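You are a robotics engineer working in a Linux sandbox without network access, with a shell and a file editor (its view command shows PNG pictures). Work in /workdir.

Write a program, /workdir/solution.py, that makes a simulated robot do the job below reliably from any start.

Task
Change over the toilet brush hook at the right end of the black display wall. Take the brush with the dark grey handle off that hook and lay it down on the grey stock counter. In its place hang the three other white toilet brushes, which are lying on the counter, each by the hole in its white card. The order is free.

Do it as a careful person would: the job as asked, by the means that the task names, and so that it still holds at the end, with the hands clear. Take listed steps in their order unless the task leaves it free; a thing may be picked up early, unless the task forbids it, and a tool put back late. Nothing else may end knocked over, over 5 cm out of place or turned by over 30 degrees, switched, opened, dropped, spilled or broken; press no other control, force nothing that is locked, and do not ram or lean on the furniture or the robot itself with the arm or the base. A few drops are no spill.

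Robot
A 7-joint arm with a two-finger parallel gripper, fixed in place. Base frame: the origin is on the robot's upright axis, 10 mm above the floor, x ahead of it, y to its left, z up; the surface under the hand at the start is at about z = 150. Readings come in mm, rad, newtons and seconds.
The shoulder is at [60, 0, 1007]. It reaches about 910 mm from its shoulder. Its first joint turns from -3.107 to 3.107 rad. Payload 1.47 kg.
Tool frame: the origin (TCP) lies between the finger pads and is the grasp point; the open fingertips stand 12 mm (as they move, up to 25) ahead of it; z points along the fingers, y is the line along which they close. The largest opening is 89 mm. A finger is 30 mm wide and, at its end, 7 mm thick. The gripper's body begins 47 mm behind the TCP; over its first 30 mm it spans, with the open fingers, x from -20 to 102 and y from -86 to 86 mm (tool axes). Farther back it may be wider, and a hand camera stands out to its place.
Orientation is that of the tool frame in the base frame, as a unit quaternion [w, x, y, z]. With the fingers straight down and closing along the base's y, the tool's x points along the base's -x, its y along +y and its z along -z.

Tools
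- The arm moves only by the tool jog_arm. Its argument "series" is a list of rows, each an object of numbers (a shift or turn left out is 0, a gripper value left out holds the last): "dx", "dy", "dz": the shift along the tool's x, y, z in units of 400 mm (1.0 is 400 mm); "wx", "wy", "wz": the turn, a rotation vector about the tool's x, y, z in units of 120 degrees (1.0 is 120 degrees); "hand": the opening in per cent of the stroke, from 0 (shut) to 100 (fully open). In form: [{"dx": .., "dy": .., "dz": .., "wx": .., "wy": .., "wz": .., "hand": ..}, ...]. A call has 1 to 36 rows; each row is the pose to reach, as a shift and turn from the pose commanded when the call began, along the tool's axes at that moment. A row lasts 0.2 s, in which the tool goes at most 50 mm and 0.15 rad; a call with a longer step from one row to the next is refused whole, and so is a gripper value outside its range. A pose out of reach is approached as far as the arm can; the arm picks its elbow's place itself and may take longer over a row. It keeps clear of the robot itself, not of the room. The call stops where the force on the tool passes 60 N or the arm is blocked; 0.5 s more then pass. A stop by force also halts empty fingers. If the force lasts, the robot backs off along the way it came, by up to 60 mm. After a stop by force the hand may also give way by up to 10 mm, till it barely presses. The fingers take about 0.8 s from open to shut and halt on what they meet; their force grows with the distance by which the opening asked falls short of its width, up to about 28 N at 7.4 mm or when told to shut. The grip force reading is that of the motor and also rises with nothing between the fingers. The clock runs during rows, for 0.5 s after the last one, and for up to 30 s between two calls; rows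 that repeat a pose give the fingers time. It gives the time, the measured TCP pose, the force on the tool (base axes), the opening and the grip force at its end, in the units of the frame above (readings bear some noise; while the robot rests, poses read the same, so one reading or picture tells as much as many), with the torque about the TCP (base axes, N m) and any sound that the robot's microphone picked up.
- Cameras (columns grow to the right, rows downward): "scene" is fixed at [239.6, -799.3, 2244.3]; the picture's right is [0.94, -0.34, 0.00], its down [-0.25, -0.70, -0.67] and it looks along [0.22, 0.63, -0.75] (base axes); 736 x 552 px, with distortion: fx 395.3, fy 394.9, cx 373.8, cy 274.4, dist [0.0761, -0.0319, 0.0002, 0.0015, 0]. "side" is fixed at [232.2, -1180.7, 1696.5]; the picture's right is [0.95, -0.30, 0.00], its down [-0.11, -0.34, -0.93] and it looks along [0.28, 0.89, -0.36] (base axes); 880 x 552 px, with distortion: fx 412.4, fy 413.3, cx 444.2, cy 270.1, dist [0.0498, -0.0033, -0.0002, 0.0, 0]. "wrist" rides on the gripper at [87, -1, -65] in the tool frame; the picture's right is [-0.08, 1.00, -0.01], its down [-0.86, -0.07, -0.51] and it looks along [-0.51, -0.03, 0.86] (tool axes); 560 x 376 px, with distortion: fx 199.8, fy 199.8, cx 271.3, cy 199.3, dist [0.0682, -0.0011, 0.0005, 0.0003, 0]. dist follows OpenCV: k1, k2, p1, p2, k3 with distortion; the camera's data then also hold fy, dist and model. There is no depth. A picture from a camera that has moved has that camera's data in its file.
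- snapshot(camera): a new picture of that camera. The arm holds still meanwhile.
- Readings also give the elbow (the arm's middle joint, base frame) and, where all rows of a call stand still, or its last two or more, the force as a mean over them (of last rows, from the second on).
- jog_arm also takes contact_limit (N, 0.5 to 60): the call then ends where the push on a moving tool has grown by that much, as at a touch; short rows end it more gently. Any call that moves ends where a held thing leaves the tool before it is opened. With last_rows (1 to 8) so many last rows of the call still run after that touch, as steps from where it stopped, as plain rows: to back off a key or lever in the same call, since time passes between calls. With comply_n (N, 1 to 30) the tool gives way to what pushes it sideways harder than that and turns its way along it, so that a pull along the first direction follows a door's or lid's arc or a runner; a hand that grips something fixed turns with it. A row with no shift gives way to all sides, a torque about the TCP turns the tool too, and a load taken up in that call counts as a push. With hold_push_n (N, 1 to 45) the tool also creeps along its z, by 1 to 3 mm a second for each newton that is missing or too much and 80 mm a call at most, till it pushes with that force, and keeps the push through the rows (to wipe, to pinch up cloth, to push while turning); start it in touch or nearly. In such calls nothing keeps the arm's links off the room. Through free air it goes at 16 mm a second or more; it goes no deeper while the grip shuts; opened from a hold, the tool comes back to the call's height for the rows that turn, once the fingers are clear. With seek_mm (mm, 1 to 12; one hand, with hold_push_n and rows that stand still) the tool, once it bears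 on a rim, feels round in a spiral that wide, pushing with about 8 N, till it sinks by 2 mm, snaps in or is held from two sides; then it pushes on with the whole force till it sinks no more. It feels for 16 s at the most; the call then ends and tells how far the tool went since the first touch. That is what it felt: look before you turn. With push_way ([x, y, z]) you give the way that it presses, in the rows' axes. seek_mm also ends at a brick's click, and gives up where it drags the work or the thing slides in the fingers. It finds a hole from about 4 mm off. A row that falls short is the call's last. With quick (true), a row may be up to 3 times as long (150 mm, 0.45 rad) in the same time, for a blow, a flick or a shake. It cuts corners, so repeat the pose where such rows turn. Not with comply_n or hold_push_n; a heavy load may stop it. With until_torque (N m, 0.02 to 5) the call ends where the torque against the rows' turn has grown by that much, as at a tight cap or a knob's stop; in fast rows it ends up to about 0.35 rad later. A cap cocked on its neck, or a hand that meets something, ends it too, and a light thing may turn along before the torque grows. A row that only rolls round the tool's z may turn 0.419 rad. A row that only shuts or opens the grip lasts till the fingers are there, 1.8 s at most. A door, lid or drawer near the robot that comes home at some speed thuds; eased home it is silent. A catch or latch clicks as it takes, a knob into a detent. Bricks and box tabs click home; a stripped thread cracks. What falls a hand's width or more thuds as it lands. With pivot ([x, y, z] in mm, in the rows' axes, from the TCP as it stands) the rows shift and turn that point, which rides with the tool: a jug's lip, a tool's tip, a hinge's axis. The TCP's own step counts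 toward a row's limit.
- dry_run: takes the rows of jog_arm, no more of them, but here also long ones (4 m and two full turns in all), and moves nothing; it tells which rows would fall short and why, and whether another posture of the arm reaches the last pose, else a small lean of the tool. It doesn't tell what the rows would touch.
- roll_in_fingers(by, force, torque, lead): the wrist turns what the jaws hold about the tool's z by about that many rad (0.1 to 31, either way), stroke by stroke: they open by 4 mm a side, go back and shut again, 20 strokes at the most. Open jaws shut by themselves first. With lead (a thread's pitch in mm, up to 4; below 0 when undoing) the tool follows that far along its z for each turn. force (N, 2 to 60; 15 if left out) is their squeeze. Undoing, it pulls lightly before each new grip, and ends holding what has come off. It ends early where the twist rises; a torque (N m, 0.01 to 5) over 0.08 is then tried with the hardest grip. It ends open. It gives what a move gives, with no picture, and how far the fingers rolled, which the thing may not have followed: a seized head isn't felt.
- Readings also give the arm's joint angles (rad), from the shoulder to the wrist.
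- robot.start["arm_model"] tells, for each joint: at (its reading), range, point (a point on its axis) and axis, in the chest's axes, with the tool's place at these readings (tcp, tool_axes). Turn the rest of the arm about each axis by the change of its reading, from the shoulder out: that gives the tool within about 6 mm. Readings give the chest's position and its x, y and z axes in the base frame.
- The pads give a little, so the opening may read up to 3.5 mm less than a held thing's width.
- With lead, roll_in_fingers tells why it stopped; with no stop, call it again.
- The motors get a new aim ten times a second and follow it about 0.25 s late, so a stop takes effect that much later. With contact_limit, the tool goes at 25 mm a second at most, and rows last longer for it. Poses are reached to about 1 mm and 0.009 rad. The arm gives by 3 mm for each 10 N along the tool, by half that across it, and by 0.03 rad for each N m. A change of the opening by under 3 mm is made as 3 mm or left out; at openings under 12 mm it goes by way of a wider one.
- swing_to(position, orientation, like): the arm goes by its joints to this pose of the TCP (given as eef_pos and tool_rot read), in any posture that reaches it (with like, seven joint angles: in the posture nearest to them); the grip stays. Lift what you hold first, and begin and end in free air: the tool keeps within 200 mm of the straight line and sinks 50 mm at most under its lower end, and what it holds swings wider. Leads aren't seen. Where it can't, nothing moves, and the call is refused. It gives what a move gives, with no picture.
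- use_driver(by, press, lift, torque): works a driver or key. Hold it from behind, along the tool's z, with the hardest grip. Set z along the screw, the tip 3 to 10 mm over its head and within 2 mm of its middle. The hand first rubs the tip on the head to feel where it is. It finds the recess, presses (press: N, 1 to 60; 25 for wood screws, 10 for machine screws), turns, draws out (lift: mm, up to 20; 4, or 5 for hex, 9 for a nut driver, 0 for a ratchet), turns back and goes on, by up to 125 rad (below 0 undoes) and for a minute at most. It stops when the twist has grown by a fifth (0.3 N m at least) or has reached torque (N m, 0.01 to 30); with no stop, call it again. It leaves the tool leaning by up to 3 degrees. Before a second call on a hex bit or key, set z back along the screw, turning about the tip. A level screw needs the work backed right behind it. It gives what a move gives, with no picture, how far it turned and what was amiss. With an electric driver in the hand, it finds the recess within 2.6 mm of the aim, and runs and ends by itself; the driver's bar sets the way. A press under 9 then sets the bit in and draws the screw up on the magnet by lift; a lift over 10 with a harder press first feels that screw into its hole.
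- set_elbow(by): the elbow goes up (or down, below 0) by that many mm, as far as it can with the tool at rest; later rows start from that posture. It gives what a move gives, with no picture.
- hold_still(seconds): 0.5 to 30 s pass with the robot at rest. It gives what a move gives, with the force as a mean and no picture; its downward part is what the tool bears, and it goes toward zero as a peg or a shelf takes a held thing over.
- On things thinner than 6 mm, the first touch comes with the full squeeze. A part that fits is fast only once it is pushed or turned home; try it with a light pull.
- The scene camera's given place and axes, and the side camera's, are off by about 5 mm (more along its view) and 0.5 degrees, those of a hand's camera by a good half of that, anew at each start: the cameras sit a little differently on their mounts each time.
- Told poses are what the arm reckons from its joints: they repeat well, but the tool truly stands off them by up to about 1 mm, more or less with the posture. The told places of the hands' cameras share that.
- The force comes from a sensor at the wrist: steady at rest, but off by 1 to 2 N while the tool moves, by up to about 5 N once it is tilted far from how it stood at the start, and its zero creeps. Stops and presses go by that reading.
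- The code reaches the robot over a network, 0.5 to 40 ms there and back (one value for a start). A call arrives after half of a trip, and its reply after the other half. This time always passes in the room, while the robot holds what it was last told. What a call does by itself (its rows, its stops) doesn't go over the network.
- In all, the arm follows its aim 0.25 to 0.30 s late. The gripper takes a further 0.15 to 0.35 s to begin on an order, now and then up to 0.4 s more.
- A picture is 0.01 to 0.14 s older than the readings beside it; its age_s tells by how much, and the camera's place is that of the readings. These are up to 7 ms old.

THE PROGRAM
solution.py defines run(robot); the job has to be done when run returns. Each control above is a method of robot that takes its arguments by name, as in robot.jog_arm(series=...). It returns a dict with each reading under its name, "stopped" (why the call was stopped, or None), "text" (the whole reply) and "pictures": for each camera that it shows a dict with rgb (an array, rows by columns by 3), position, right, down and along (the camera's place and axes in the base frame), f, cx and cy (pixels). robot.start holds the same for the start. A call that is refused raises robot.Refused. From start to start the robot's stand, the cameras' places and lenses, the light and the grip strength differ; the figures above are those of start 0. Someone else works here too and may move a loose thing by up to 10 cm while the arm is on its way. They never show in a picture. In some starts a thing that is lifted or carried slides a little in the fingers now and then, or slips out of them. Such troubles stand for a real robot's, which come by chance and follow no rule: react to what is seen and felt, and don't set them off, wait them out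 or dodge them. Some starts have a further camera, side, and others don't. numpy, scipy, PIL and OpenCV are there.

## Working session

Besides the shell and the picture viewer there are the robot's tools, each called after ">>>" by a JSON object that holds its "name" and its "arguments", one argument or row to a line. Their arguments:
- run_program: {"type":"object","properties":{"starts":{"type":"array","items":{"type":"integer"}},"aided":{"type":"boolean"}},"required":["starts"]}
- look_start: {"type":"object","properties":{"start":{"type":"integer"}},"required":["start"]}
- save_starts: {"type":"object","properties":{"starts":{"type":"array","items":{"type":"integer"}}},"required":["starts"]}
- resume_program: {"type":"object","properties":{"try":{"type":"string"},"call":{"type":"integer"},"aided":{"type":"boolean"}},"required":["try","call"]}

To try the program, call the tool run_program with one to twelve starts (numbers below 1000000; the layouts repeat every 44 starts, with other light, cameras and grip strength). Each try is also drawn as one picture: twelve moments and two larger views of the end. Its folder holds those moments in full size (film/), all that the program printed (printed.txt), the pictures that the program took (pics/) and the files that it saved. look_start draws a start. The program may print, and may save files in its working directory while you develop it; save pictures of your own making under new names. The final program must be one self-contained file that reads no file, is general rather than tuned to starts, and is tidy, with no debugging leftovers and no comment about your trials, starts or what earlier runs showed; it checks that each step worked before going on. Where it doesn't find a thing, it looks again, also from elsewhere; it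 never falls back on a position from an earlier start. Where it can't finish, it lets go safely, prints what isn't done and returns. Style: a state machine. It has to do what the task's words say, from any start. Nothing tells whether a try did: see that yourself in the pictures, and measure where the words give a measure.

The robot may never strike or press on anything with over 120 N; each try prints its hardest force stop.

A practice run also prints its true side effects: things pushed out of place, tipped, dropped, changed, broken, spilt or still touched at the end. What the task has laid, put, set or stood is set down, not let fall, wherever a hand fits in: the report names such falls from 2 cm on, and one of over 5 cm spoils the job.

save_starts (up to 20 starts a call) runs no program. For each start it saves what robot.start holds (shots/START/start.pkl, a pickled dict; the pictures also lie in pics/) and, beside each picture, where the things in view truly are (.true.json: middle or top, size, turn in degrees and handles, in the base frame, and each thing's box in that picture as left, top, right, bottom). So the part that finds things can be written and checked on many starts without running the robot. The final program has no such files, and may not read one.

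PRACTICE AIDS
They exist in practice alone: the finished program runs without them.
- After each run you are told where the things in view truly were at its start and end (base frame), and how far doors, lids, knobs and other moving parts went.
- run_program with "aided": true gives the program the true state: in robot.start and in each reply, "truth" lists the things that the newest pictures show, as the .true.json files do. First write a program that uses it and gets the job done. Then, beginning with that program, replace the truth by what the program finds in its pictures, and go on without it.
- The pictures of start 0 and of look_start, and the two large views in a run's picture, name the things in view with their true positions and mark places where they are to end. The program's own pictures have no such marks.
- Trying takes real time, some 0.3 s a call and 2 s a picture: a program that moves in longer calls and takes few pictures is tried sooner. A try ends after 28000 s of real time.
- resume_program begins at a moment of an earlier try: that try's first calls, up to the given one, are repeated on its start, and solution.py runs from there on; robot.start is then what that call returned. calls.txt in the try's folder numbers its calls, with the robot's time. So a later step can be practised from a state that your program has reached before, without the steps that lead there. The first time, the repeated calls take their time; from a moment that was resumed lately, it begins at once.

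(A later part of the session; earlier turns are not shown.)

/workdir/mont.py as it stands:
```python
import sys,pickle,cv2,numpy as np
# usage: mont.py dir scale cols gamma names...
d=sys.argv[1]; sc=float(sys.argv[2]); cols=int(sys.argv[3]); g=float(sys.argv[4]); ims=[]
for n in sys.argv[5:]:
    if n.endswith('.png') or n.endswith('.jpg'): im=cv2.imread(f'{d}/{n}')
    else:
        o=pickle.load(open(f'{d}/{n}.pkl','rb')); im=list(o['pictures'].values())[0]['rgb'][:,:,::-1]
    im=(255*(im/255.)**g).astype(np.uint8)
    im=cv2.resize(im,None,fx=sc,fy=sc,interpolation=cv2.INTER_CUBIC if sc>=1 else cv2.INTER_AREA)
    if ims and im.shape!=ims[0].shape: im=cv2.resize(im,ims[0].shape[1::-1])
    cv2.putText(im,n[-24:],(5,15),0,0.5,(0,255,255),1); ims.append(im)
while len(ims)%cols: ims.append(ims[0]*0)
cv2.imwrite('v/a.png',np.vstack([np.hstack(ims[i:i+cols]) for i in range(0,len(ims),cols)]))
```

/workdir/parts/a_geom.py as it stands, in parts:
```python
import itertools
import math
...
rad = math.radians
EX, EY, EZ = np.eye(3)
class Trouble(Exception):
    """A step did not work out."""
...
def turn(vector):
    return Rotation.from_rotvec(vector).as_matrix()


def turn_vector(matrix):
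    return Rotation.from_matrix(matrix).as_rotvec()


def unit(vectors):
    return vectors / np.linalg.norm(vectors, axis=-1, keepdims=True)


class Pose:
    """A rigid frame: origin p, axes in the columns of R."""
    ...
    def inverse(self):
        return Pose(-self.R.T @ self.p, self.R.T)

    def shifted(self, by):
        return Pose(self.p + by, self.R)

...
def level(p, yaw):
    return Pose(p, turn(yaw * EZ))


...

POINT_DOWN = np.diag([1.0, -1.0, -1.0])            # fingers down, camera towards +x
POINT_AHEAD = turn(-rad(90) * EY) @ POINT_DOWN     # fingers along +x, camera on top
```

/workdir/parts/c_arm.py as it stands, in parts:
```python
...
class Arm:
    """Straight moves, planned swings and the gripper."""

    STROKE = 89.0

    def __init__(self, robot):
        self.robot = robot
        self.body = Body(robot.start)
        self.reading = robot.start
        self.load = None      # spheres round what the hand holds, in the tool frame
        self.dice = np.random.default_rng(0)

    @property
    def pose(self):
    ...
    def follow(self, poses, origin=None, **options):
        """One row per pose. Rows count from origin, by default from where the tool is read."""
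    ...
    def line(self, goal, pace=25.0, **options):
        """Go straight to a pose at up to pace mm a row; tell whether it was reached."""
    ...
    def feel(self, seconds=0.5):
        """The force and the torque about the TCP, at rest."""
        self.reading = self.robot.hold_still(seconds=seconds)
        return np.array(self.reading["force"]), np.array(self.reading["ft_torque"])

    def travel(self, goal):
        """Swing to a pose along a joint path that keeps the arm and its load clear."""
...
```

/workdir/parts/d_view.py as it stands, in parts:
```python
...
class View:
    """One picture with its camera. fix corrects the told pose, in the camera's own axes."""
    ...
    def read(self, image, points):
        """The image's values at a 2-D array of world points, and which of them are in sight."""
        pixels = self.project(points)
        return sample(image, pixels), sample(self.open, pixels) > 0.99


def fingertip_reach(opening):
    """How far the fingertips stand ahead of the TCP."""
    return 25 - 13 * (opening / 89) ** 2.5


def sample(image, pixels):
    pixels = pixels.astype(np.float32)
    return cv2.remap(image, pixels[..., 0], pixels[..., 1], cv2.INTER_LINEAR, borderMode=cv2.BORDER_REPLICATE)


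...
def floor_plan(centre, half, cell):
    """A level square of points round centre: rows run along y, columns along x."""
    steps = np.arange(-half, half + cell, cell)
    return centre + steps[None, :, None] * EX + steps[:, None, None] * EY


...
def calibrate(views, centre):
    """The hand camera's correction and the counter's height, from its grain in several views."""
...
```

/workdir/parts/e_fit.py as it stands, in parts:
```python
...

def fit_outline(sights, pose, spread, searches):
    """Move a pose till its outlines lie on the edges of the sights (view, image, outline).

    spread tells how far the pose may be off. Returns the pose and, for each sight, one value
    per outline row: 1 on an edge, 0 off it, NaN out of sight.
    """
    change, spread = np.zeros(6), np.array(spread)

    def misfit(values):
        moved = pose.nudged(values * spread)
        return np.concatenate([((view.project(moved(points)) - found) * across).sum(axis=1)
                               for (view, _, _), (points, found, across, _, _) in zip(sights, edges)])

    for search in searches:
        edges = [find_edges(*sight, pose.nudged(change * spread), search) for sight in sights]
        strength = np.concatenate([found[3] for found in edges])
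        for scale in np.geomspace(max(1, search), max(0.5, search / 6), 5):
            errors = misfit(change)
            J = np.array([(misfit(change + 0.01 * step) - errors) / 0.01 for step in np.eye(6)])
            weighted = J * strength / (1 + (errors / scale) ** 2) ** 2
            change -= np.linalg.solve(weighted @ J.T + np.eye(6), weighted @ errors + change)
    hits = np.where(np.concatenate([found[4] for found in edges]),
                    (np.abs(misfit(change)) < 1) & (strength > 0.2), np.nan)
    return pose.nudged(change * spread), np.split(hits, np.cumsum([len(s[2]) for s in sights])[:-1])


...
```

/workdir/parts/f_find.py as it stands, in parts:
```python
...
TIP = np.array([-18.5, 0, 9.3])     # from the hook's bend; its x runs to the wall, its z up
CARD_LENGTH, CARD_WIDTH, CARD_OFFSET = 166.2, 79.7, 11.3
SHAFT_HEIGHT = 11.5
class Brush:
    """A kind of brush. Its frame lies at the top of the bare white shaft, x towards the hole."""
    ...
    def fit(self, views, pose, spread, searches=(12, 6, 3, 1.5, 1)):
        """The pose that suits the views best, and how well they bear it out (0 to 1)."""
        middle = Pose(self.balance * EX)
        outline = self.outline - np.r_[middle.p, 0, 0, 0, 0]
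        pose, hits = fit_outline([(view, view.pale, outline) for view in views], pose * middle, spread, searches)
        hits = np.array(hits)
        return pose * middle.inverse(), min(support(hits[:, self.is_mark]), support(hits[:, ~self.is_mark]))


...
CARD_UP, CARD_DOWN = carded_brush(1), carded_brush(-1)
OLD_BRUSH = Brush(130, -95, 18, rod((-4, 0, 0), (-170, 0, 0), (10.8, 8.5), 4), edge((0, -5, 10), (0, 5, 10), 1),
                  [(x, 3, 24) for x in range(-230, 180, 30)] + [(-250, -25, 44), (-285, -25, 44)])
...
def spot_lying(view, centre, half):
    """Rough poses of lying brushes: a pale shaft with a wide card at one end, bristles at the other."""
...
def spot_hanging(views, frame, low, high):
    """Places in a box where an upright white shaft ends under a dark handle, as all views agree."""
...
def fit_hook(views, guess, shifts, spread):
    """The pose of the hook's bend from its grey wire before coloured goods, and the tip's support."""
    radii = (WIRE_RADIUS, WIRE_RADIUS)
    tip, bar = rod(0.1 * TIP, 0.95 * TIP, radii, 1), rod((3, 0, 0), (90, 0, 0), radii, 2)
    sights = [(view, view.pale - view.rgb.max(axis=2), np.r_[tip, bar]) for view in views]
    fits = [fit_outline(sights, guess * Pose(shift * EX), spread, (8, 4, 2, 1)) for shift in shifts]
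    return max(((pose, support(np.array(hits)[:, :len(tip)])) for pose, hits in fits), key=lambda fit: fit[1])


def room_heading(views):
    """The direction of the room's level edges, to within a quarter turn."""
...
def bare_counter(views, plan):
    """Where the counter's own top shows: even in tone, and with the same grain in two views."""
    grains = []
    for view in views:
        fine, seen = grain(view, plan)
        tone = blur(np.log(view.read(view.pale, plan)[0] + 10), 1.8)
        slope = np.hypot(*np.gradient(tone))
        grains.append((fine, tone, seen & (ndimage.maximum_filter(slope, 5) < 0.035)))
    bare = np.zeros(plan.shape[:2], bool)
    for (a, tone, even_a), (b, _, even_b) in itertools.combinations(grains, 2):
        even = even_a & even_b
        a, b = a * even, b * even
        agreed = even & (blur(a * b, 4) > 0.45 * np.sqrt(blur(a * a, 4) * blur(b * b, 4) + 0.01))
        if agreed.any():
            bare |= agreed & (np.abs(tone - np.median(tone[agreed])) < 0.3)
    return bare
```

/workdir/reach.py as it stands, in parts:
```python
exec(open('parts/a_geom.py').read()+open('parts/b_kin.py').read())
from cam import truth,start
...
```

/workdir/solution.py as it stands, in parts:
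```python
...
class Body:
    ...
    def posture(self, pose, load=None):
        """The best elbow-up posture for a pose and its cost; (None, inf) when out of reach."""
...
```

```bash
cd /workdir; python3 - <<'E'
import re
s=open('parts/e_fit.py').read()
s=s.replace('def fit_outline(sights, pose, spread, searches):','def fit_outline(sights, pose, spread, searches, tolerance):')
s=s.replace('per outline row: 1 on an edge, 0 off it, NaN out of sight.','per outline row: 1 within tolerance (pixels) of an edge, 0 off it, NaN out of sight.')
s=s.replace('np.geomspace(max(1, search), max(0.5, search / 6), 5)','np.geomspace(max(tolerance, search), max(tolerance / 2, search / 6), 5)')
s=s.replace('(np.abs(misfit(change)) < 1)','(np.abs(misfit(change)) < tolerance)')
open('parts/e_fit.py','w').write(s)
s=open('parts/f_find.py').read()
s=s.replace('''        pose, hits = fit_outline([(view, view.pale, outline) for view in views], pose * middle, spread, searches)
''','''        sights = [(view, view.pale, outline) for view in views]
        pose, hits = fit_outline(sights, pose * middle, spread, searches, 1.2)
''')
s=s.replace('spread, (8, 4, 2, 1)) for shift','spread, (8, 4, 2, 2), 2.5) for shift')
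s=s.replace('OLD_BRUSH = Brush(130,','OLD_BRUSH = Brush(132,')
s=s.replace('''    return bare
''','''    holes, count = ndimage.label(~bare)
    return bare | (np.bincount(holes.ravel())[holes] < 150)
''').replace('holes, count =','holes, _ =')
open('parts/f_find.py','w').write(s)
s=open('parts/a_geom.py').read()
s=s[:s.index('POINT_DOWN =')]+'''def facing(heading, tilt):
    """Tool axes with the camera towards a heading and the fingers tilted from straight down towards it."""
    return turn(heading * EZ) @ turn(-tilt * EY) @ np.diag([1.0, -1.0, -1.0])
'''
open('parts/a_geom.py','w').write(s)
E
cat > parts/g_job.py <<'E'


# ---------------------------------------------------------------- looking around

class Eyes:
    """Takes pictures, and carries the hand camera to where they are taken."""

    SHIFTS = [np.zeros(3)] + [size * np.array(way) for size in (25, 50, 90)
                              for way in itertools.product((-1, 0, 1), repeat=3) if any(way)]

    def __init__(self, robot, arm):
        self.robot, self.arm = robot, arm
        self.fix = Pose()
        self.latest = View(robot.start["pictures"]["wrist"], tool=arm.pose, opening=arm.width)
        self.mount = arm.pose.inverse()(self.latest.pose.p)
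        self.count, self.tag = 0, ""  #DBG

    def scene(self):
        return View(self.robot.snapshot(camera="scene")["pictures"]["scene"])

    def hand(self):
        picture = self.robot.snapshot(camera="wrist")["pictures"]["wrist"]
        self.latest = View(picture, self.fix, self.arm.pose, self.arm.width)
        import pickle; self.count += 1; pickle.dump({"pictures": {"wrist": picture}, "pose": (self.arm.reading["eef_pos"], self.arm.reading["tool_rot"]), "q": self.arm.joints, "opening": self.arm.width, "fix": (self.fix.p, self.fix.R)}, open(f"w{self.count:03d}.pkl", "wb")); print(f"  pic {self.count}")  #DBG
        return self.latest

    def tour(self, frame, stops, stray=0.0):
        """A picture from near each stop (camera place in a frame, heading, tilt), up to stray mm aside."""
        views = []
        for place, heading, tilt in stops:
            R = frame.R @ facing(rad(heading), rad(tilt))
            pose = Pose(frame(place) - R @ self.mount + self.arm.dice.uniform(-stray, stray, 3), R)
            choices = [(np.linalg.norm(shift) / 25, pose.shifted(frame.R @ shift)) for shift in self.SHIFTS]
            choice = self.arm.easiest([(cost, [pose], pose) for cost, pose in choices], self.arm.load)
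            if choice:
                self.arm.travel(choice)
                views.append(self.hand())
            if not choice or np.linalg.norm(choice.p - pose.p) > 1: print("  stop shifted", place, choice and (choice.p - pose.p) @ frame.R)  #DBG
        if len(views) < min(2, len(stops)):
            raise Trouble("the camera cannot be brought into place")
        return views


# ---------------------------------------------------------------- the job

class State(enum.Enum):
    SURVEY = enum.auto()
    FIND_OLD = enum.auto()
    UNHOOK = enum.auto()
    LAY_DOWN = enum.auto()
    MEASURE_HOOK = enum.auto()
    PICK = enum.auto()
    HANG = enum.auto()
    CHECK = enum.auto()
    FINISH = enum.auto()


# Camera stops (place, heading, tilt) about the middle of the counter's brushes, the shoulder and the hook.
COUNTER_STOPS = [((-110, -10, 380), -90, 35), ((10, -110, 380), -90, 35), ((130, 20, 380), -90, 35)]
CALIBRATION_STOPS = [((0, 170, 340), 90, 0), ((-20, 20, 330), 0, 40)]
WALL_STOPS = [((230, -120, 480), 35, 110), ((150, 10, 430), 25, 115), ((200, 130, 400), 15, 120)]
HOOK_STOPS = [((-135, -66, 32), 8, 108), ((-122, -108, -22), 15, 115), ((-120, -62, -72), 8, 130)]
SHAFT_STOPS = [((-150, -150, -20), 20, 115), ((-190, 0, -30), 0, 118)]

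UPRIGHT = np.array([EZ, EY, -EX]).T     # a hanging brush's axes in the hook's frame
LEAN = rad(13)                          # half the rise of the hook's tip
SLOTS = (115, 75, 35)                   # where the new brushes go, behind the hook's bend
IN_FRONT = -95                          # a brush there is clear of the hook
BITE = 9.5                              # how far the fingertips reach past a shaft's axis
JAWS = 40                               # the opening for going round a shaft
SURE = 0.5                              # the least support for a fit to be believed

# How far a guessed pose may be off: three shifts, three turns.
LYING = (15, 15, 2, 0.1, 0.02, 0.1)
HANGING = (8, 8, 8, 0.2, 0.05, 0.05)
HELD = (15, 2, 4, 0.2, 0.15, 0.03)


def grasp(x, tilt):
    """The tool's pose in a brush's frame, with the pads on the shaft at x."""
    height = fingertip_reach(JAWS) * math.cos(tilt) + 15 * abs(math.sin(tilt)) + 1 - BITE
    return Pose((x - 8 * math.sin(tilt), 0, height), facing(0, tilt))


class Job:
    """The state machine. Each state's method does one step, checks it and returns the next state."""

    PATIENCE = {State.PICK: 10, State.HANG: 6, State.LAY_DOWN: 6}

    def __init__(self, robot):
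        self.robot = robot
        self.arm = Arm(robot)
        self.eyes = Eyes(robot, self.arm)
        self.state = State.SURVEY
        self.failures = collections.Counter()
        self.counter = None         # frame on the counter's top amid the brushes, x to the wall
        self.counter_views = []     # pictures of the counter, kept while the hand stays there
        self.vacated = None         # where the held brush lay in those pictures
        self.hook = None            # frame at the hook's bend
        self.hook_measured = False
        self.old_pose = None        # the old brush's pose on the hook
        self.old_off = False
        self.old_laid = False
        self.kind = None            # the kind of brush in the hand
        self.held = None            # its pose in the tool frame
        self.hung = []              # the places along the hook where new brushes hang

    def run(self):
        steps = {State.SURVEY: self.survey, State.FIND_OLD: self.find_old, State.UNHOOK: self.unhook,
                 State.LAY_DOWN: self.lay_down, State.MEASURE_HOOK: self.measure_hook,
                 State.PICK: self.pick, State.HANG: self.hang, State.CHECK: self.check}
        while self.state is not State.FINISH:
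            print("==", self.state.name, self.arm.reading["time"])  #DBG
            try:
                self.state = steps[self.state]()
            except (Trouble, self.robot.Refused) as trouble:
                print(f"{self.state.name}: {trouble}")
                self.failures[self.state] += 1
                given_up = self.failures[self.state] >= self.PATIENCE.get(self.state, 4)
                self.state = State.FINISH if given_up else self.next_step()
        self.finish()

    def next_step(self):
        if self.kind and not self.gripping():
            self.hold(None)
        if self.kind:
            return State.LAY_DOWN
        if self.counter is None:
            return State.SURVEY
        if not self.old_off:
            return State.FIND_OLD
        if not self.hook_measured:
            return State.MEASURE_HOOK
        return State.PICK if len(self.hung) < len(SLOTS) else State.CHECK

    # ------------------------------------------------------------ states

    def survey(self):
        """Find the counter by the brushes on it, and calibrate the hand camera on its top."""
        shoulder = self.arm.body.shoulder
        views = [self.eyes.scene()]
        if self.failures[State.SURVEY]:
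            stops = [((200, 0, 330), heading, 45) for heading in (-100, -50, 0)]
            views += self.eyes.tour(Pose(shoulder), stops, self.stray)
        worktop = np.r_[shoulder[:2], 905]
        spots = [(pose((-70, 0, -SHAFT_HEIGHT)), score) for view in views
                 for pose, score in spot_lying(view, worktop, 1050)]
        if not spots:
            raise Trouble("no brushes are seen")
        places, scores = map(np.array, zip(*spots))
        groups = (np.linalg.norm(places - places[:, None], axis=2) < 220) * scores ** 4
        middle = np.average(places, axis=0, weights=groups[groups.sum(axis=1).argmax()])
        bearing = math.atan2(*(middle - shoulder)[1::-1])
        counter = level(middle, bearing + (room_heading(views) - bearing) % rad(90))
        self.furnish(counter)
        self.arm.grip(Arm.STROKE)
        views = self.eyes.tour(counter, CALIBRATION_STOPS + COUNTER_STOPS, self.stray)
        self.eyes.fix, middle[2] = calibrate(views, middle)
        counter = level(middle, bearing + (room_heading(views) - bearing) % rad(90))
        if not find_lying(views[-3:], counter):
            raise Trouble("no brushes are seen on the counter")
        self.counter = counter
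        print("counter", show(counter))  #DBG
        return self.next_step()

    def find_old(self):
        """Find the dark-handled brush that hangs farthest to the right, and the hook through its eye."""
        self.arm.grip(Arm.STROKE)
        room = Pose(self.arm.body.shoulder, self.counter.R)
        views = self.eyes.tour(room, WALL_STOPS, self.stray)
        fits = [OLD_BRUSH.fit(views, Pose(place, room.R @ UPRIGHT), (8, 8, 8, 0, 0.03, 0.03))
                for place, _ in spot_hanging(views, room, (280, -100, 300), (850, 520, 750))]
        print("hanging", [(show(p), round(s, 2)) for p, s in fits])  #DBG
        poses = [pose for pose, share in fits if share > SURE]
        if not poses:
            raise Trouble("the brush with the dark grey handle is not seen")
        pose = min(poses, key=lambda pose: room.inverse()(pose.p)[1:].sum())
        eye = Pose(pose((OLD_BRUSH.hole + 4) * EX), room.R)
        self.furnish(self.counter, eye * Pose(-30 * EX))
        views = self.eyes.tour(eye * Pose((-5, -15, 0)), HOOK_STOPS, self.stray)
        views_of_shaft = self.eyes.tour(Pose(pose.p, room.R), SHAFT_STOPS, self.stray)
        pose, share = OLD_BRUSH.fit(views_of_shaft, pose, (8, 8, 8, 0, 0.03, 0.03))
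        eye = Pose(pose((OLD_BRUSH.hole + 4) * EX), room.R)
        hook, tip_share = fit_hook(views, eye, range(-10, -140, -10), (8, 2, 3, 0.003, 0.003, 0.003))
        print("old", show(pose), round(share, 2), "eye", show(eye), "hook", show(hook), round(tip_share, 2))  #DBG
        if share < SURE or tip_share < 0.3:
            raise Trouble("the hook's tip is not seen")
        self.old_pose, self.hook = pose, hook
        self.furnish(self.counter, hook)
        return State.UNHOOK

    def unhook(self):
        """Take the old brush at its balance point and draw it off the hook."""
        arm, pose = self.arm, self.old_pose
        out = self.on_hook(OLD_BRUSH, IN_FRONT, 0)
        grasps = [(abs(tilt - 45) / 5, grasp(OLD_BRUSH.balance, rad(tilt))) for tilt in range(45, 10, -5)]
        grip = arm.easiest([(cost, [out * grip], grip) for cost, grip in grasps])
        if not grip:
            raise Trouble("the old brush is out of reach")
        arm.grip(JAWS + 15)
        ready = pose * grip.shifted(60 * EZ)
        arm.travel(ready)
        again, share = OLD_BRUSH.fit([self.eyes.hand()], pose, (8, 8, 1, 0, 0.003, 0.03))
        if share < SURE or np.linalg.norm(again.p - pose.p) > 5:
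            raise Trouble("the old brush has moved")
        try:
            self.take(OLD_BRUSH, pose, grip)
            start = arm.pose * self.held
            depth = self.hook.inverse()(start(OLD_BRUSH.hole * EX))[0]
            print("  depth", depth, show(start))  #DBG
            places = np.r_[np.linspace(depth, -30, 24), np.linspace(-36, IN_FRONT, 8)]
            if not self.slide([Pose(self.on_wire(x), pose.R) * Pose(-OLD_BRUSH.hole * EX) for x in places], 10):
                self.slide([Pose(self.on_wire(depth), pose.R) * Pose(-OLD_BRUSH.hole * EX)], 10)
                raise Trouble("the old brush does not come off the hook")
        except Trouble:
            self.let_go(JAWS)
            arm.line(ready)
            raise
        self.old_off = True
        self.see_held()
        return self.next_step()

    def lay_down(self):
        """Lay the held brush on a bare part of the counter."""
        arm, kind = self.arm, self.kind
        if not self.counter_views:
            self.counter_views = self.eyes.tour(self.counter, COUNTER_STOPS, self.stray)
            self.vacated = None
        views, self.counter_views = self.counter_views, []
        self.see_held()
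        place = self.free_place(views)
        print("  place", show(place * Pose(kind.balance * EX)))  #DBG
        above = (place * self.held.inverse()).shifted(60 * EZ)
        if self.vacated is None:
            arm.travel(above.shifted(50 * EZ))
        if not arm.line(above, 20):
            raise Trouble("the place on the counter is not reached")
        self.see_held()
        goal = place * self.held.inverse()
        arm.line(goal.shifted(45 * EZ))
        arm.line(goal.shifted(-12 * EZ), 2, contact_limit=2.5)
        height = arm.pose.p[2] - goal.p[2]
        print("  laid at", round(height, 1), arm.reading["stopped"], arm.reading["force"])  #DBG
        if height > 14 and self.gripping():
            arm.line(above.shifted(50 * EZ))
            raise Trouble("something lies under the brush")
        self.let_go(JAWS - 6)
        arm.line(arm.pose.shifted(50 * EZ), 12)
        arm.line(arm.pose.shifted(80 * EZ))
        if kind is OLD_BRUSH:
            guess = level(place.p, place.yaw)
            share = max(kind.fit([view], guess * Pose(y * EY), (10, 10, 4, 0, 0.03, 0.1))[1]
                        for view in [self.eyes.hand()] for y in (0, -20, 20))
            print("  old lies", share)  #DBG
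            self.old_laid = share > SURE
        return self.next_step()

    def measure_hook(self):
        """Measure the hook's tip closely, with the wrist posed much as it is for hanging."""
        self.arm.grip(Arm.STROKE)
        views = self.eyes.tour(self.hook, HOOK_STOPS, self.stray / 2)
        hook, share = fit_hook(views, Pose(self.hook.p, self.counter.R), (0, -10, 10, -20, 20),
                               (8, 4, 4, 0.003, 0.003, 0.003))
        print("hook", show(hook), round(share, 2))  #DBG
        for i in range(len(views)): print("   without", i, show(fit_hook(views[:i] + views[i + 1:], hook, (0,), (8, 4, 4, 0.003, 0.003, 0.003))[0]))  #DBG
        if share < SURE:
            raise Trouble("the hook's tip is not seen")
        self.hook, self.hook_measured = hook, True
        return self.next_step()

    def pick(self):
        """Pick up a new brush: to hang it, or else to lay it where it can be taken for hanging."""
        arm = self.arm
        arm.grip(JAWS)
        self.counter_views = self.eyes.tour(self.counter, COUNTER_STOPS, self.stray)
        brushes = find_lying(self.counter_views, self.counter)
        if not brushes:
            raise Trouble("no new brush is seen on the counter")
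        choice = arm.easiest([choice for brush in brushes for choice in self.ways_to_take(*brush)])
        if not choice:
            raise Trouble("no new brush is within reach")
        kind, pose, grip, for_hanging = choice
        print("  take", kind is CARD_UP, show(pose), grip.p.round(), round(math.degrees(math.asin(grip.R[0, 2]))), for_hanging)  #DBG
        for move, height in ((arm.travel, 110), (arm.line, 40)):
            move(arm.within_reach((pose * grip).shifted(height * EZ)))
            again, share = kind.fit([self.eyes.hand()], pose, (5, 5, 0.5, 0.02, 0.004, 0.03), (6, 3, 1.5, 1))
            print("  again", show(again), round(share, 2))  #DBG
            if share < SURE or np.linalg.norm(again.p - pose.p) > 5:
                arm.line(arm.pose.shifted(60 * EZ))
                raise Trouble("the brush has moved")
            pose = again
        try:
            self.take(kind, pose, grip)
        except Trouble:
            self.let_go(JAWS)
            raise
        finally:
            arm.line(arm.within_reach(arm.pose.shifted(60 * EZ)), 10)
        self.vacated = pose
        if not self.gripping():
            raise Trouble("the brush slipped out")
        return State.HANG if for_hanging and self.see_held() else State.LAY_DOWN

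    def hang(self):
        """Thread the held brush's hole over the hook's tip, slide it to its place and let it go."""
        arm, kind = self.arm, self.kind
        self.counter_views = []
        arm.line(arm.within_reach(arm.pose.shifted(60 * EZ)))
        arm.travel(self.on_hook(kind, IN_FRONT, LEAN) * self.held.inverse())
        for side, up in ((0, 0), (0, 0), (0, -3), (0, 3), (3, 0), (-3, 0)):
            if self.thread(self.hook.R @ (0, side, up)):
                break
        else:
            self.hook_measured = False
            raise Trouble("the hole does not go over the hook")
        slot = SLOTS[len(self.hung)]
        shares = np.linspace(0, 1, 24)
        self.slide([self.on_hook(kind, 20 + share * (slot - 20), (1 - share) * LEAN) for share in shares], 10)
        print("  slid", arm.reading["stopped"], arm.reading["force"], show(arm.pose * self.held * Pose(kind.hole * EX, UPRIGHT.T)))  #DBG
        before = arm.feel()
        for _ in range(8):
            arm.line(arm.pose.shifted(-1.2 * EZ))
            print("  lower", arm.reading["force"], self.hook.inverse()((arm.pose * self.held)(kind.hole * EX)).round(1))  #DBG
            if arm.reading["force"][2] - before[2] > 1.5:
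                break
        else:
            self.slide([self.on_hook(kind, x, LEAN / 2) for x in np.linspace(slot, IN_FRONT, 36)], 10)
            raise Trouble("the hook does not bear the brush")
        self.let_go(JAWS)
        self.hung.append(slot)
        arm.line(arm.pose.shifted(self.hook.R @ (-40, 0, 0)), 10)
        arm.line(arm.pose.shifted(self.hook.R @ (IN_FRONT + 40 - slot, 0, 0)))
        return self.next_step()

    def check(self):
        return State.FINISH

    def finish(self):
        pass

    # ------------------------------------------------------------ shared steps

    @property
    def stray(self):
        """Each new attempt at a state looks from somewhere else."""
        return min(40, 15 * self.failures[self.state])

    def furnish(self, counter, hook=None):
        """Tell the arm what to keep off: the counter, the walls, the hook and the goods to its left."""
        far = 2000
        room = [(counter, (-270, -far, -far), (far, 170, -40)), (counter, (320, -far, -far), (far, far, far)),
                (counter, (195, 170, -far), (far, far, far))]
        if hook:
            room += [(hook, (-20, -60, -460), (far, 45, 150)), (hook, (85, 105, -90), (far, far, far)),
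                     (hook, (-60, 270, -far), (far, far, far)), (hook, (-far, 40, -far), (-260, far, -500))]
        self.arm.body.room = room

    def gripping(self):
        return 12 < self.arm.width < 26

    def hold(self, kind, held=None):
        self.kind, self.held = kind, held
        self.arm.load = kind and np.c_[held(kind.discs * (1, 1, 0)), kind.discs[:, 2]]

    def let_go(self, opening):
        self.arm.grip(opening)
        self.hold(None)

    def take(self, kind, pose, grip):
        """Go round a brush's shaft and close on it."""
        self.arm.line(pose * grip.shifted(35 * EZ))
        if not self.arm.line(pose * grip, 3, contact_limit=6):
            raise Trouble("the fingers do not get round the shaft")
        self.arm.grip(0)
        print("  grip", self.arm.width, self.arm.reading["force"], self.arm.reading["gripper_force"])  #DBG
        if not self.gripping():
            raise Trouble("the fingers did not close on the shaft")
        self.hold(kind, self.arm.pose.inverse() * pose)
        self.see_held()

    def see_held(self):
        """Measure how the brush sits in the fingers; tell whether the picture showed it."""
        if not self.gripping():
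            raise Trouble("the brush slipped out")
        view = self.eyes.hand()
        spread = np.multiply(HELD, (1, 1, 1, self.kind is not OLD_BRUSH, 1, 1))
        for slip in (0, -15, 15, -30):
            pose, share = self.kind.fit([view], view.tool * self.held * Pose(slip * EX), spread)
            new = view.tool.inverse() * pose; d = self.held.inverse() * new; print("  held", slip, round(share, 2), "hole", new(self.kind.hole * EX).round(1), "d", d(self.kind.balance * EX).round(1) - self.kind.balance * EX, np.degrees(turn_vector(d.R)).round(1))  #DBG
            if share > SURE:
                self.hold(self.kind, view.tool.inverse() * pose)
                return True
        return False

    def on_wire(self, x):
        """The point of the hook's wire at x; beyond the tip the way levels off."""
        return self.hook((x, 0, np.interp(x, (1.5 * TIP[0], 0), (1.5 * TIP[2], 0))))

    def on_hook(self, kind, x, lean):
        """The pose of a brush with its hole round the wire at x and its top leaning to the wall."""
        return Pose(self.on_wire(x), self.hook.R @ turn(lean * EY) @ UPRIGHT) * Pose(-kind.hole * EX)

    def slide(self, poses, limit):
        """Move the held brush through poses, unless it meets more than limit newtons."""
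        return self.arm.follow([pose * self.held.inverse() for pose in poses], contact_limit=limit)

    def thread(self, aside):
        """One try at the hook's tip. A miss swings the brush in the fingers, which the camera sees."""
        arm, kind = self.arm, self.kind
        for x in (-50, -42):
            if not self.see_held():
                raise Trouble("the card is not seen in the hand")
            if not arm.line(self.on_hook(kind, x, LEAN).shifted(aside) * self.held.inverse(), 8):
                raise Trouble("the hook's tip is not reached")
        for begin, end in ((-40, -8), (-6, 20)):
            print("  hole at", self.hook.inverse()((arm.pose * self.held)(kind.hole * EX)).round(1), arm.reading["force"])  #DBG
            hole = self.held(kind.hole * EX)
            free = self.slide([self.on_hook(kind, x, LEAN).shifted(aside) for x in range(begin, end + 1, 2)], 6)
            if not (self.see_held() and free and np.linalg.norm(self.held(kind.hole * EX) - hole) < 5):
                print("  MISS", arm.reading["stopped"])  #DBG
                depth = self.hook.inverse()((arm.pose * self.held)(kind.hole * EX))[0]
                start = arm.pose
                arm.follow([start.shifted(self.on_wire(x) - self.on_wire(depth)) for x in np.linspace(depth, -60, 24)])
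                return False
        print("  hole at", self.hook.inverse()((arm.pose * self.held)(kind.hole * EX)).round(1), arm.reading["force"])  #DBG
        return True

    def ways_to_take(self, kind, pose):
        """Choices of grasp for a lying brush. For hanging, the camera must see the card's lower end."""
        view = self.eyes.latest
        corners = [[(20, y, z) for y in (-45, 45) for z in (-CARD_OFFSET, CARD_OFFSET)]]
        for tilt in range(-30, 41, 5):
            for x in (kind.balance, kind.balance + 10, kind.balance + 20):
                grip = grasp(x, rad(tilt))
                if view.read(view.grey, (view.tool * grip.inverse())(corners))[1].all():
                    poses = [pose * grip, self.on_hook(kind, IN_FRONT, LEAN) * grip]
                    yield abs(tilt - 35) / 10 + (x - kind.balance) / 10, poses, (kind, pose, grip, True)
            grip = grasp(kind.balance, rad(tilt))
            yield 20 + abs(tilt - 20) / 20, [pose * grip], (kind, pose, grip, False)

    def free_place(self, views):
        """The pose on the counter at which the held brush has room and is within easy reach."""
        kind, cell, half = self.kind, 1.5, 480
        plan = self.counter(floor_plan(np.zeros(3), half, cell))
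        bare = bare_counter(views, plan)
        if self.vacated:
            for middle, radius in zip(self.vacated(kind.discs * (1, 1, 0)), kind.discs[:, 2]):
                bare |= np.linalg.norm((plan - middle)[..., :2], axis=2) < radius + 8
        room = (ndimage.distance_transform_edt(bare) - ndimage.distance_transform_edt(~bare)) * cell
        grips = [self.held.inverse()]
        if kind is OLD_BRUSH:
            turns = [(yaw, roll, (roll / 12) ** 2) for yaw in range(-90, 91, 5) for roll in (0, -10, 10, -20, 20)]
        else:
            grips.append(grasp(kind.balance, rad(35)))
            lay = math.degrees((self.counter.inverse() * self.vacated).yaw) if self.vacated else 0
            turns = [(lay + yaw, 0, abs(yaw) / 60) for yaw in range(-60, 61, 10)]
        spots = floor_plan(kind.height * EZ, half - 100, 10).reshape(-1, 3)
        choices = []
        for yaw, roll, cost in turns:
            turned = Pose(R=turn(rad(yaw) * EZ) @ turn(rad(roll) * EX)) * Pose(-kind.balance * EX)
            discs = spots[:, None, :2] + turned(kind.discs * (1, 1, 0))[:, :2]
            gaps = sample(room.astype(np.float32), (discs + half) / cell) - kind.discs[:, 2]
            costs = cost + (np.maximum(0, 25 - gaps.min(axis=1)) / 8) ** 2
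            wrists = [self.counter(spots + (turned * grip)((0, 0, -247))) for grip in grips]
            stretch = np.linalg.norm(wrists - self.arm.body.shoulder, axis=2).max(axis=0)
            costs += (np.maximum(0, stretch - 620) / 30) ** 2
            for index in np.argsort(costs)[:5]:
                place = self.counter * turned.shifted(spots[index])
                if gaps[index].min() > -10:
                    choices.append((costs[index], [place * grip for grip in grips], place))
        place = self.arm.easiest(choices)
        im = np.uint8(np.dstack([views[0].read(views[0].grey, plan)[0] * .6 + 90 * bare] * 3)); [cv2.circle(im, tuple(np.int32((self.counter.inverse()(place(d * (1, 1, 0)))[:2] + half) / cell).tolist()), int(d[2] / cell), (0, 0, 255)) for d in kind.discs if place]; cv2.imwrite(f"map{self.eyes.count:03d}.png", im[::-1])  #DBG
        if not place:
            raise Trouble("there is no room on the counter")
        return place


def find_lying(views, counter):
    """The new brushes that lie on the counter, each as (kind, pose)."""
    found, tried = [], []
    spots = sorted((spot for view in views for spot in spot_lying(view, counter.p, 560)), key=lambda s: -s[1])
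    for guess, _ in spots[:16]:
        if any(np.linalg.norm(guess(100 * EX) - pose(100 * EX)) < 40 for _, pose in found):
            continue
        (pose, share), kind = max(((kind.fit(views, guess, LYING), kind) for kind in (CARD_UP, CARD_DOWN)),
                                  key=lambda fit: fit[0][1])
        tried.append(round(share, 2))  #DBG
        if share > SURE:
            found.append((kind, pose))
            print("  lying", kind is CARD_UP, show(pose), round(share, 2), round(_, 2))  #DBG
    print("  tried", tried)  #DBG
    return found


TRUE = [Pose()]  #DBG
def show(P): P = TRUE[0].inverse() * P; return f"{P.p.round(1)} {np.degrees(Rotation.from_matrix(P.R @ UPRIGHT.T if P.R[2, 0] > .8 else P.R).as_euler('xyz')).round(1)}"  #DBG
def run(robot):
    np.set_printoptions(precision=2, suppress=True, linewidth=200)  #DBG
    for o in robot.start.get("truth") or []:  #DBG
        if o["name"] == "brush hook": TRUE[0] = level(o["top"], rad(o["yaw"] + 90))  #DBG
    Job(robot).run()
E
python3 - <<'E'
s=open('/workdir/parts/c_arm.py').read()
s=s.replace('''        """The force and the torque about the TCP, at rest."""
        self.reading = self.robot.hold_still(seconds=seconds)
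        return np.array(self.reading["force"]), np.array(self.reading["ft_torque"])
''','''        """The force on the tool, at rest."""
        self.reading = self.robot.hold_still(seconds=seconds)
        return np.array(self.reading["force"])

    def easiest(self, choices, load=None):
        """Of choices (cost, tool poses, answer), the answer that costs least with its postures."""
        best, least = None, math.inf
        for cost, poses, answer in sorted(choices, key=lambda choice: choice[0]):
            if cost >= least:
                break
            strains = [self.body.posture(pose, load)[1] for pose in poses]
            if max(strains) < self.STRAIN and cost + sum(strains) < least:
                best, least = answer, cost + sum(strains)
        return best

    def within_reach(self, pose):
        """The pose, drawn towards the shoulder as far as the arm needs."""
        way = unit((self.body.shoulder - pose.p) * (1, 1, 0))
        nearer = (pose.shifted(step * way) for step in range(0, 100, 5))
        return next((near for near in nearer if self.body.posture(near)[1] < self.STRAIN), pose)
''').replace('''    STROKE = 89.0
''','''    STROKE = 89.0
    STRAIN = 4.5        # the poorest posture that is accepted
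''')
open('/workdir/parts/c_arm.py','w').write(s)
E
sed -i 's/^import itertools$/import collections\nimport enum\nimport itertools/' parts/a_geom.py
cat > mk.sh <<'E'
#!/bin/bash
cd /workdir
if [ "$1" = final ]; then cat parts/*.py | grep -v '#DBG' > solution.py; else cat parts/*.py > solution.py; fi
python3 -m py_compile solution.py && wc -l solution.py
E
chmod +x mk.sh; ./mk.sh
```

```text
1181 solution.py
```

>>> {"name": "run_program", "arguments": {
  "starts": [28],
  "aided": true
}}

```text
start 28: the program ran to its end; ended at 132 s after 84 calls; force stops 0; side effects: none; picture: runs/010_start28/film.png
truly, at the start (base frame, mm): rim brush middle [496.0, 325.0, 1458.0], turned -90.0 degrees; orange-handled curved toilet brush middle [493.0, -383.0, 924.0], turned 90.0 degrees; brush hook top [605.0, 341.0, 1661.0], turned -90.0 degrees; orange-handled curved toilet brush middle [560.0, -212.0, 923.0], turned 90.0 degrees; brown-handled curved toilet brush middle [433.0, -291.0, 922.0], turned -90.0 degrees
truly, at the end (base frame, mm): rim brush middle [495.0, 324.0, 1458.0], turned -92.0 degrees; orange-handled curved toilet brush middle [493.0, -383.0, 924.0], turned 90.0 degrees; brush hook top [605.0, 341.0, 1661.0], turned -90.0 degrees; orange-handled curved toilet brush middle [560.0, -212.0, 923.0], turned 90.0 degrees; brown-handled curved toilet brush middle [433.0, -291.0, 922.0], turned -90.0 degrees
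truly, parts that move: light switch rocker turns from -7 (shut) to 7 (open) degrees: 7 at the start, 7 to 7 on the way, 7 at the end; top stock counter drawer slides from 0 (shut) to 475 (open) mm: 0 at the start, 0 to 0 on the way, 0 at the end; brush ticket holder turns from 0 (shut) to 80 (open) degrees: 0 at the start, 0 to 0 on the way, 0 at the end; squeegee ticket holder turns from 0 (shut) to 120 (open) degrees: 0 at the start, 0 to 0 on the way, 0 at the end; second squeegee ticket holder turns from 0 (shut) to 120 (open) degrees: 0 at the start, 0 to 0 on the way, 0 at the end; mop ticket holder turns from 0 (shut) to 120 (open) degrees: 0 at the start, 0 to 0 on the way, 0 at the end; second stock counter drawer slides from 0 (shut) to 475 (open) mm: 0 at the start, 0 to 0 on the way, 0 at the end
1.82 [65. 81.]
  swing 1.6 s dq 0.88 qerr 0.48 perr [  2.2 130.  219.8] the arm was blocked; the commanded pose is now the measured one
FIND_OLD: a swing was stopped: the arm was blocked; the commanded pose is now the measured one
== FIND_OLD 73.1
VIA [-2.11 -0.13 -0.83  1.99  0.79  2.05  0.28] 2.1 [ 3. 89.]
  swing 2.4 s dq 0.7 qerr 0.01 perr [0.6 1.5 0.4] None
  swing 1.6 s dq 0.7 qerr 0.02 perr [0.1 1.2 0. ] None
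  swing 3.0 s dq 1.4 qerr 0.05 perr [ 0.2 -0.8 -0.9] None
  swing 2.3 s dq 0.76 qerr 0.09 perr [ 0.3 -0.1 -0.3] None
  swing 1.7 s dq 0.76 qerr 0.05 perr [-0.7 -0.   0.2] None
  pic 14
VIA [-1.24 -1.82  0.79  2.6   2.19  1.97 -0.97] 22.8 [88. 64.]
REFUSED it found no way there; nothing moved
VIA [ 0.06  0.96  0.48  2.49  2.72  1.3  -1.84] 5.29 [88. 64.]
  swing 2.5 s dq 0.94 qerr 0.0 perr [-0.1  0.2  0.1] None
  swing 1.4 s dq 0.47 qerr 0.01 perr [-0.3  0.3  0.1] None
  swing 2.1 s dq 0.47 qerr 0.01 perr [ 1.8 -0.1  0.9] None
  swing 2.8 s dq 1.19 qerr 0.04 perr [-0.   0.3  0.4] None
REFUSED it found no way there; nothing moved
VIA [ 0.31 -1.07  0.15  2.75  2.12  0.66 -1.67] 0.42 [85. 64.]
  swing 4.6 s dq 0.84 qerr 3.14 perr [-0.3  0.7 -0. ] None
REFUSED it found no way there; nothing moved
REFUSED it found no way there; nothing moved
FIND_OLD: no free way to a pose
== FIND_OLD 98.4
VIA [-1.3   0.16 -0.09  1.78  0.53  0.65 -0.01] 1.35 [72. 61.]
  swing 1.4 s dq 0.44 qerr 0.03 perr [ 0.  -0.8  0.1] None
  swing 1.2 s dq 0.44 qerr 0.05 perr [-0.2 -0.1  0.1] None
  swing 1.7 s dq 0.88 qerr 0.04 perr [ 0.1 -0.2  0.4] None
  swing 3.4 s dq 1.7 qerr 0.1 perr [-0.3 -0.7  0.2] None
  pic 15
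VIA [-2.21  1.16 -0.7   2.02 -0.14  0.09 -0.04] 3.49 [ 40. 100.]
  swing 1.7 s dq 0.58 qerr 0.07 perr [ 0.  -1.1  0.2] None
  swing 2.2 s dq 0.58 qerr 0.02 perr [0.9 0.4 0.5] None
  swing 2.7 s dq 1.16 qerr 0.01 perr [ 0.   0.3 -0.4] None
  swing 2.5 s dq 0.87 qerr 0.02 perr [-1.7  0.3 -0. ] None
  swing 2.5 s dq 0.87 qerr 0.01 perr [-0.4 -1.2 -0.3] None
  swing 4.3 s dq 0.87 qerr 2.99 perr [-0.5 -0.6  0.2] None
REFUSED it found no way there; nothing moved
  swing 4.4 s dq 1.71 qerr 1.66 perr [-0.3  0.1  0.3] None
  swing 1.6 s dq 1.71 qerr 0.97 perr [ 0.2 -0.3  0.4] None
  pic 16
  swing 1.7 s dq 0.87 qerr 0.01 perr [-0.1 -0.1  0.3] None
  swing 1.7 s dq 0.87 qerr 0.04 perr [ 0.3 -0.3  0.5] None
  pic 17
hanging [('[-111.4    1.8 -140.7] [0.8 0.9 0. ]', 0.42), ('[ 112.4 -222.8 -357. ] [0.4 0.6 0. ]', 0.0)]
FIND_OLD: the brush with the dark grey handle is not seen
```

```bash
cd /workdir; head -70 runs/010_start28/printed.txt | cut -c1-220; python3 mont.py runs/010_start28 0.9 3 0.7 w003 w004 w005 w006 w007 w008 w009 w010 w011
```

```text
== SURVEY 0.0
  swing 2.8 s dq 1.81 qerr 0.2 perr [-0.1 -1.3 -0.2] None
  pic 1
VIA [-1.1  -0.21  0.2   1.71  0.48  1.37 -1.43] 0.31 [100.  62.]
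  swing 1.8 s dq 0.82 qerr 0.05 perr [-0.5  0.2  0. ] None
  swing 1.3 s dq 0.52 qerr 0.08 perr [-0.2 -0.5 -0.5] None
  pic 2
VIA [-0.85 -0.01  0.66  2.22  0.21  1.3  -0.65] 0.99 [53. 61.]
  swing 2.5 s dq 0.71 qerr 0.05 perr [ 0.2 -0.5 -0.1] None
  swing 3.7 s dq 1.97 qerr 0.01 perr [ 0.6  0.8 -0.6] None
  pic 3
  swing 1.4 s dq 0.54 qerr 0.15 perr [ 0.1 -0.2  0.5] None
  pic 4
VIA [-0.18 -0.07 -0.06  1.43 -0.64  1.23  1.2 ] 0.3 [100.  39.]
  swing 1.9 s dq 0.21 qerr 0.06 perr [-0.3 -0.6 -0.9] None
  swing 1.8 s dq 0.3 qerr 0.01 perr [-0.1  0.2  0.7] None
  pic 5
  stop shifted (130, 20, 380) [-25.   0.   0.]
calib [ 2.98 -1.26 -2.34] [-0.25 -0.21  0.43] h 910.56 n [87, 112, 103, 100, 126, 100, 118, 185, 180, 155] res 0.09 arm 1.6
  lying False [-180.8 -729.8 -739. ] [  1.1  -0.2 180. ] 0.84 0.3
  lying False [  24.1 -558.  -735.1] [ 7.8 -1.9 -0.1] 0.69 0.28
  lying True [-241.  -627.  -740.5] [  -1.4    0.2 -179.9] 0.81 0.27
  lying True [-194.  -626.9 -742.5] [  -1.     0.7 -180. ] 0.6 0.1
  tried [0.84, 0.69, 0.81, 0.17, 0.14, 0.6, 0.24, 0.28]
counter [-125.3 -638.3 -750.4] [0. 0. 0.]
== FIND_OLD 21.3
VIA [-1.25 -0.02  0.15  1.84  0.69  1.63  0.13] 0.48 [39. 78.]
  swing 2.4 s dq 1.29 qerr 0.28 perr [-0.7  0.2  0.4] None
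REFUSED it found no way there; nothing moved
VIA [-1.48 -0.39  0.14  2.24  1.57  1.97 -0.86] 0.39 [100.  78.]
  swing 2.8 s dq 1.0 qerr 0.08 perr [-0.  -0.3 -0.5] None
REFUSED it found no way there; nothing moved
VIA [-1.59 -0.48  0.19  2.22  1.92  2.04 -1.26] 0.27 [46. 78.]
  swing 1.2 s dq 0.4 qerr 0.02 perr [ 0.2 -0.  -0.4] None
  swing 1.2 s dq 0.42 qerr 0.1 perr [ 0.2  0.6 -0.5] None
  pic 6
VIA [-2.45 -1.82  0.35  2.78 -1.57  2.43 -0.07] 23.68 [ 59. 100.]
  swing 2.2 s dq 0.94 qerr 0.07 perr [-0.1 -0.4 -0.5] None
REFUSED it found no way there; nothing moved
VIA [-1.82 -1.82  0.07  2.84 -0.26  1.29 -0.58] 22.31 [ 81. 100.]
  swing 1.8 s dq 0.74 qerr 0.09 perr [-0.2 -0.3 -0.6] None
  swing 4.4 s dq 0.74 qerr 1.56 perr [-0.2  0.1 -0. ] None
  swing 2.3 s dq 1.63 qerr 0.02 perr [ 0.4 -0.3 -0.3] None
  swing 2.7 s dq 1.63 qerr 0.05 perr [-0.1  0.3  0.1] None
  pic 7
  stop shifted (150, 10, 430) [ 0. 25. 25.]
  swing 2.2 s dq 1.36 qerr 0.07 perr [-0.3  0.2 -0.6] None
  pic 8
hanging [('[-112.2    3.3 -141.5] [0.5 1.2 0. ]', 0.58), ('[  92.8 -233.5 -354.2] [0.9 0.2 0. ]', 0.0), ('[ 119.6 -229.    82. ] [-1.4 -0.6  0. ]', 0.0)]
VIA [ 0.73 -0.74  0.18  2.29 -1.74  0.33  1.99] 0.54 [100.  31.]
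  swing 3.1 s dq 0.83 qerr 0.01 perr [-0.2 -0.4  0.5] None
  swing 1.7 s dq 0.9 qerr 0.05 perr [ 0.7 -1.4  0.5] None
  pic 9
VIA [ 1.06 -0.39 -0.15  1.29 -1.61  0.34  1.34] 0.37 [30. 41.]
  swing 2.1 s dq 0.34 qerr 0.07 perr [ 0.8  0.9 -0.9] None
  swing 2.0 s dq 0.4 qerr 0.05 perr [-0.   0.4  0.4] None
  pic 10
  stop shifted (-122, -108, -22) [-25.   0.   0.]
VIA [ 1.17 -0.64 -0.18  1.72 -2.25  0.62  1.87] 0.29 [41. 38.]
  swing 2.4 s dq 0.29 qerr 0.03 perr [ 0.6  1.1 -0. ] None
  swing 1.8 s dq 0.34 qerr 0.01 perr [-0.7 -0.2  0.9] None
  pic 11
  stop shifted (-120, -62, -72) [-50.   0.   0.]
VIA [ 1.14 -0.61 -0.1   2.04 -2.52  0.53  1.96] 0.29 [39. 53.]
  swing 2.1 s dq 0.31 qerr 0.01 perr [ 0.7 -0.1  0.2] None
  swing 1.7 s dq 0.2 qerr 0.02 perr [-0.1  1.2  0.3] None
  pic 12
VIA [ 1.13 -0.56 -0.15  2.08 -2.27  0.9   1.95] 0.09 [53. 65.]
  swing 2.1 s dq 0.36 qerr 0.04 perr [ 0.1 -0.3 -0.9] None
  swing 1.2 s dq 0.36 qerr 0.08 perr [ 0.3 -0.7  0.1] None
```

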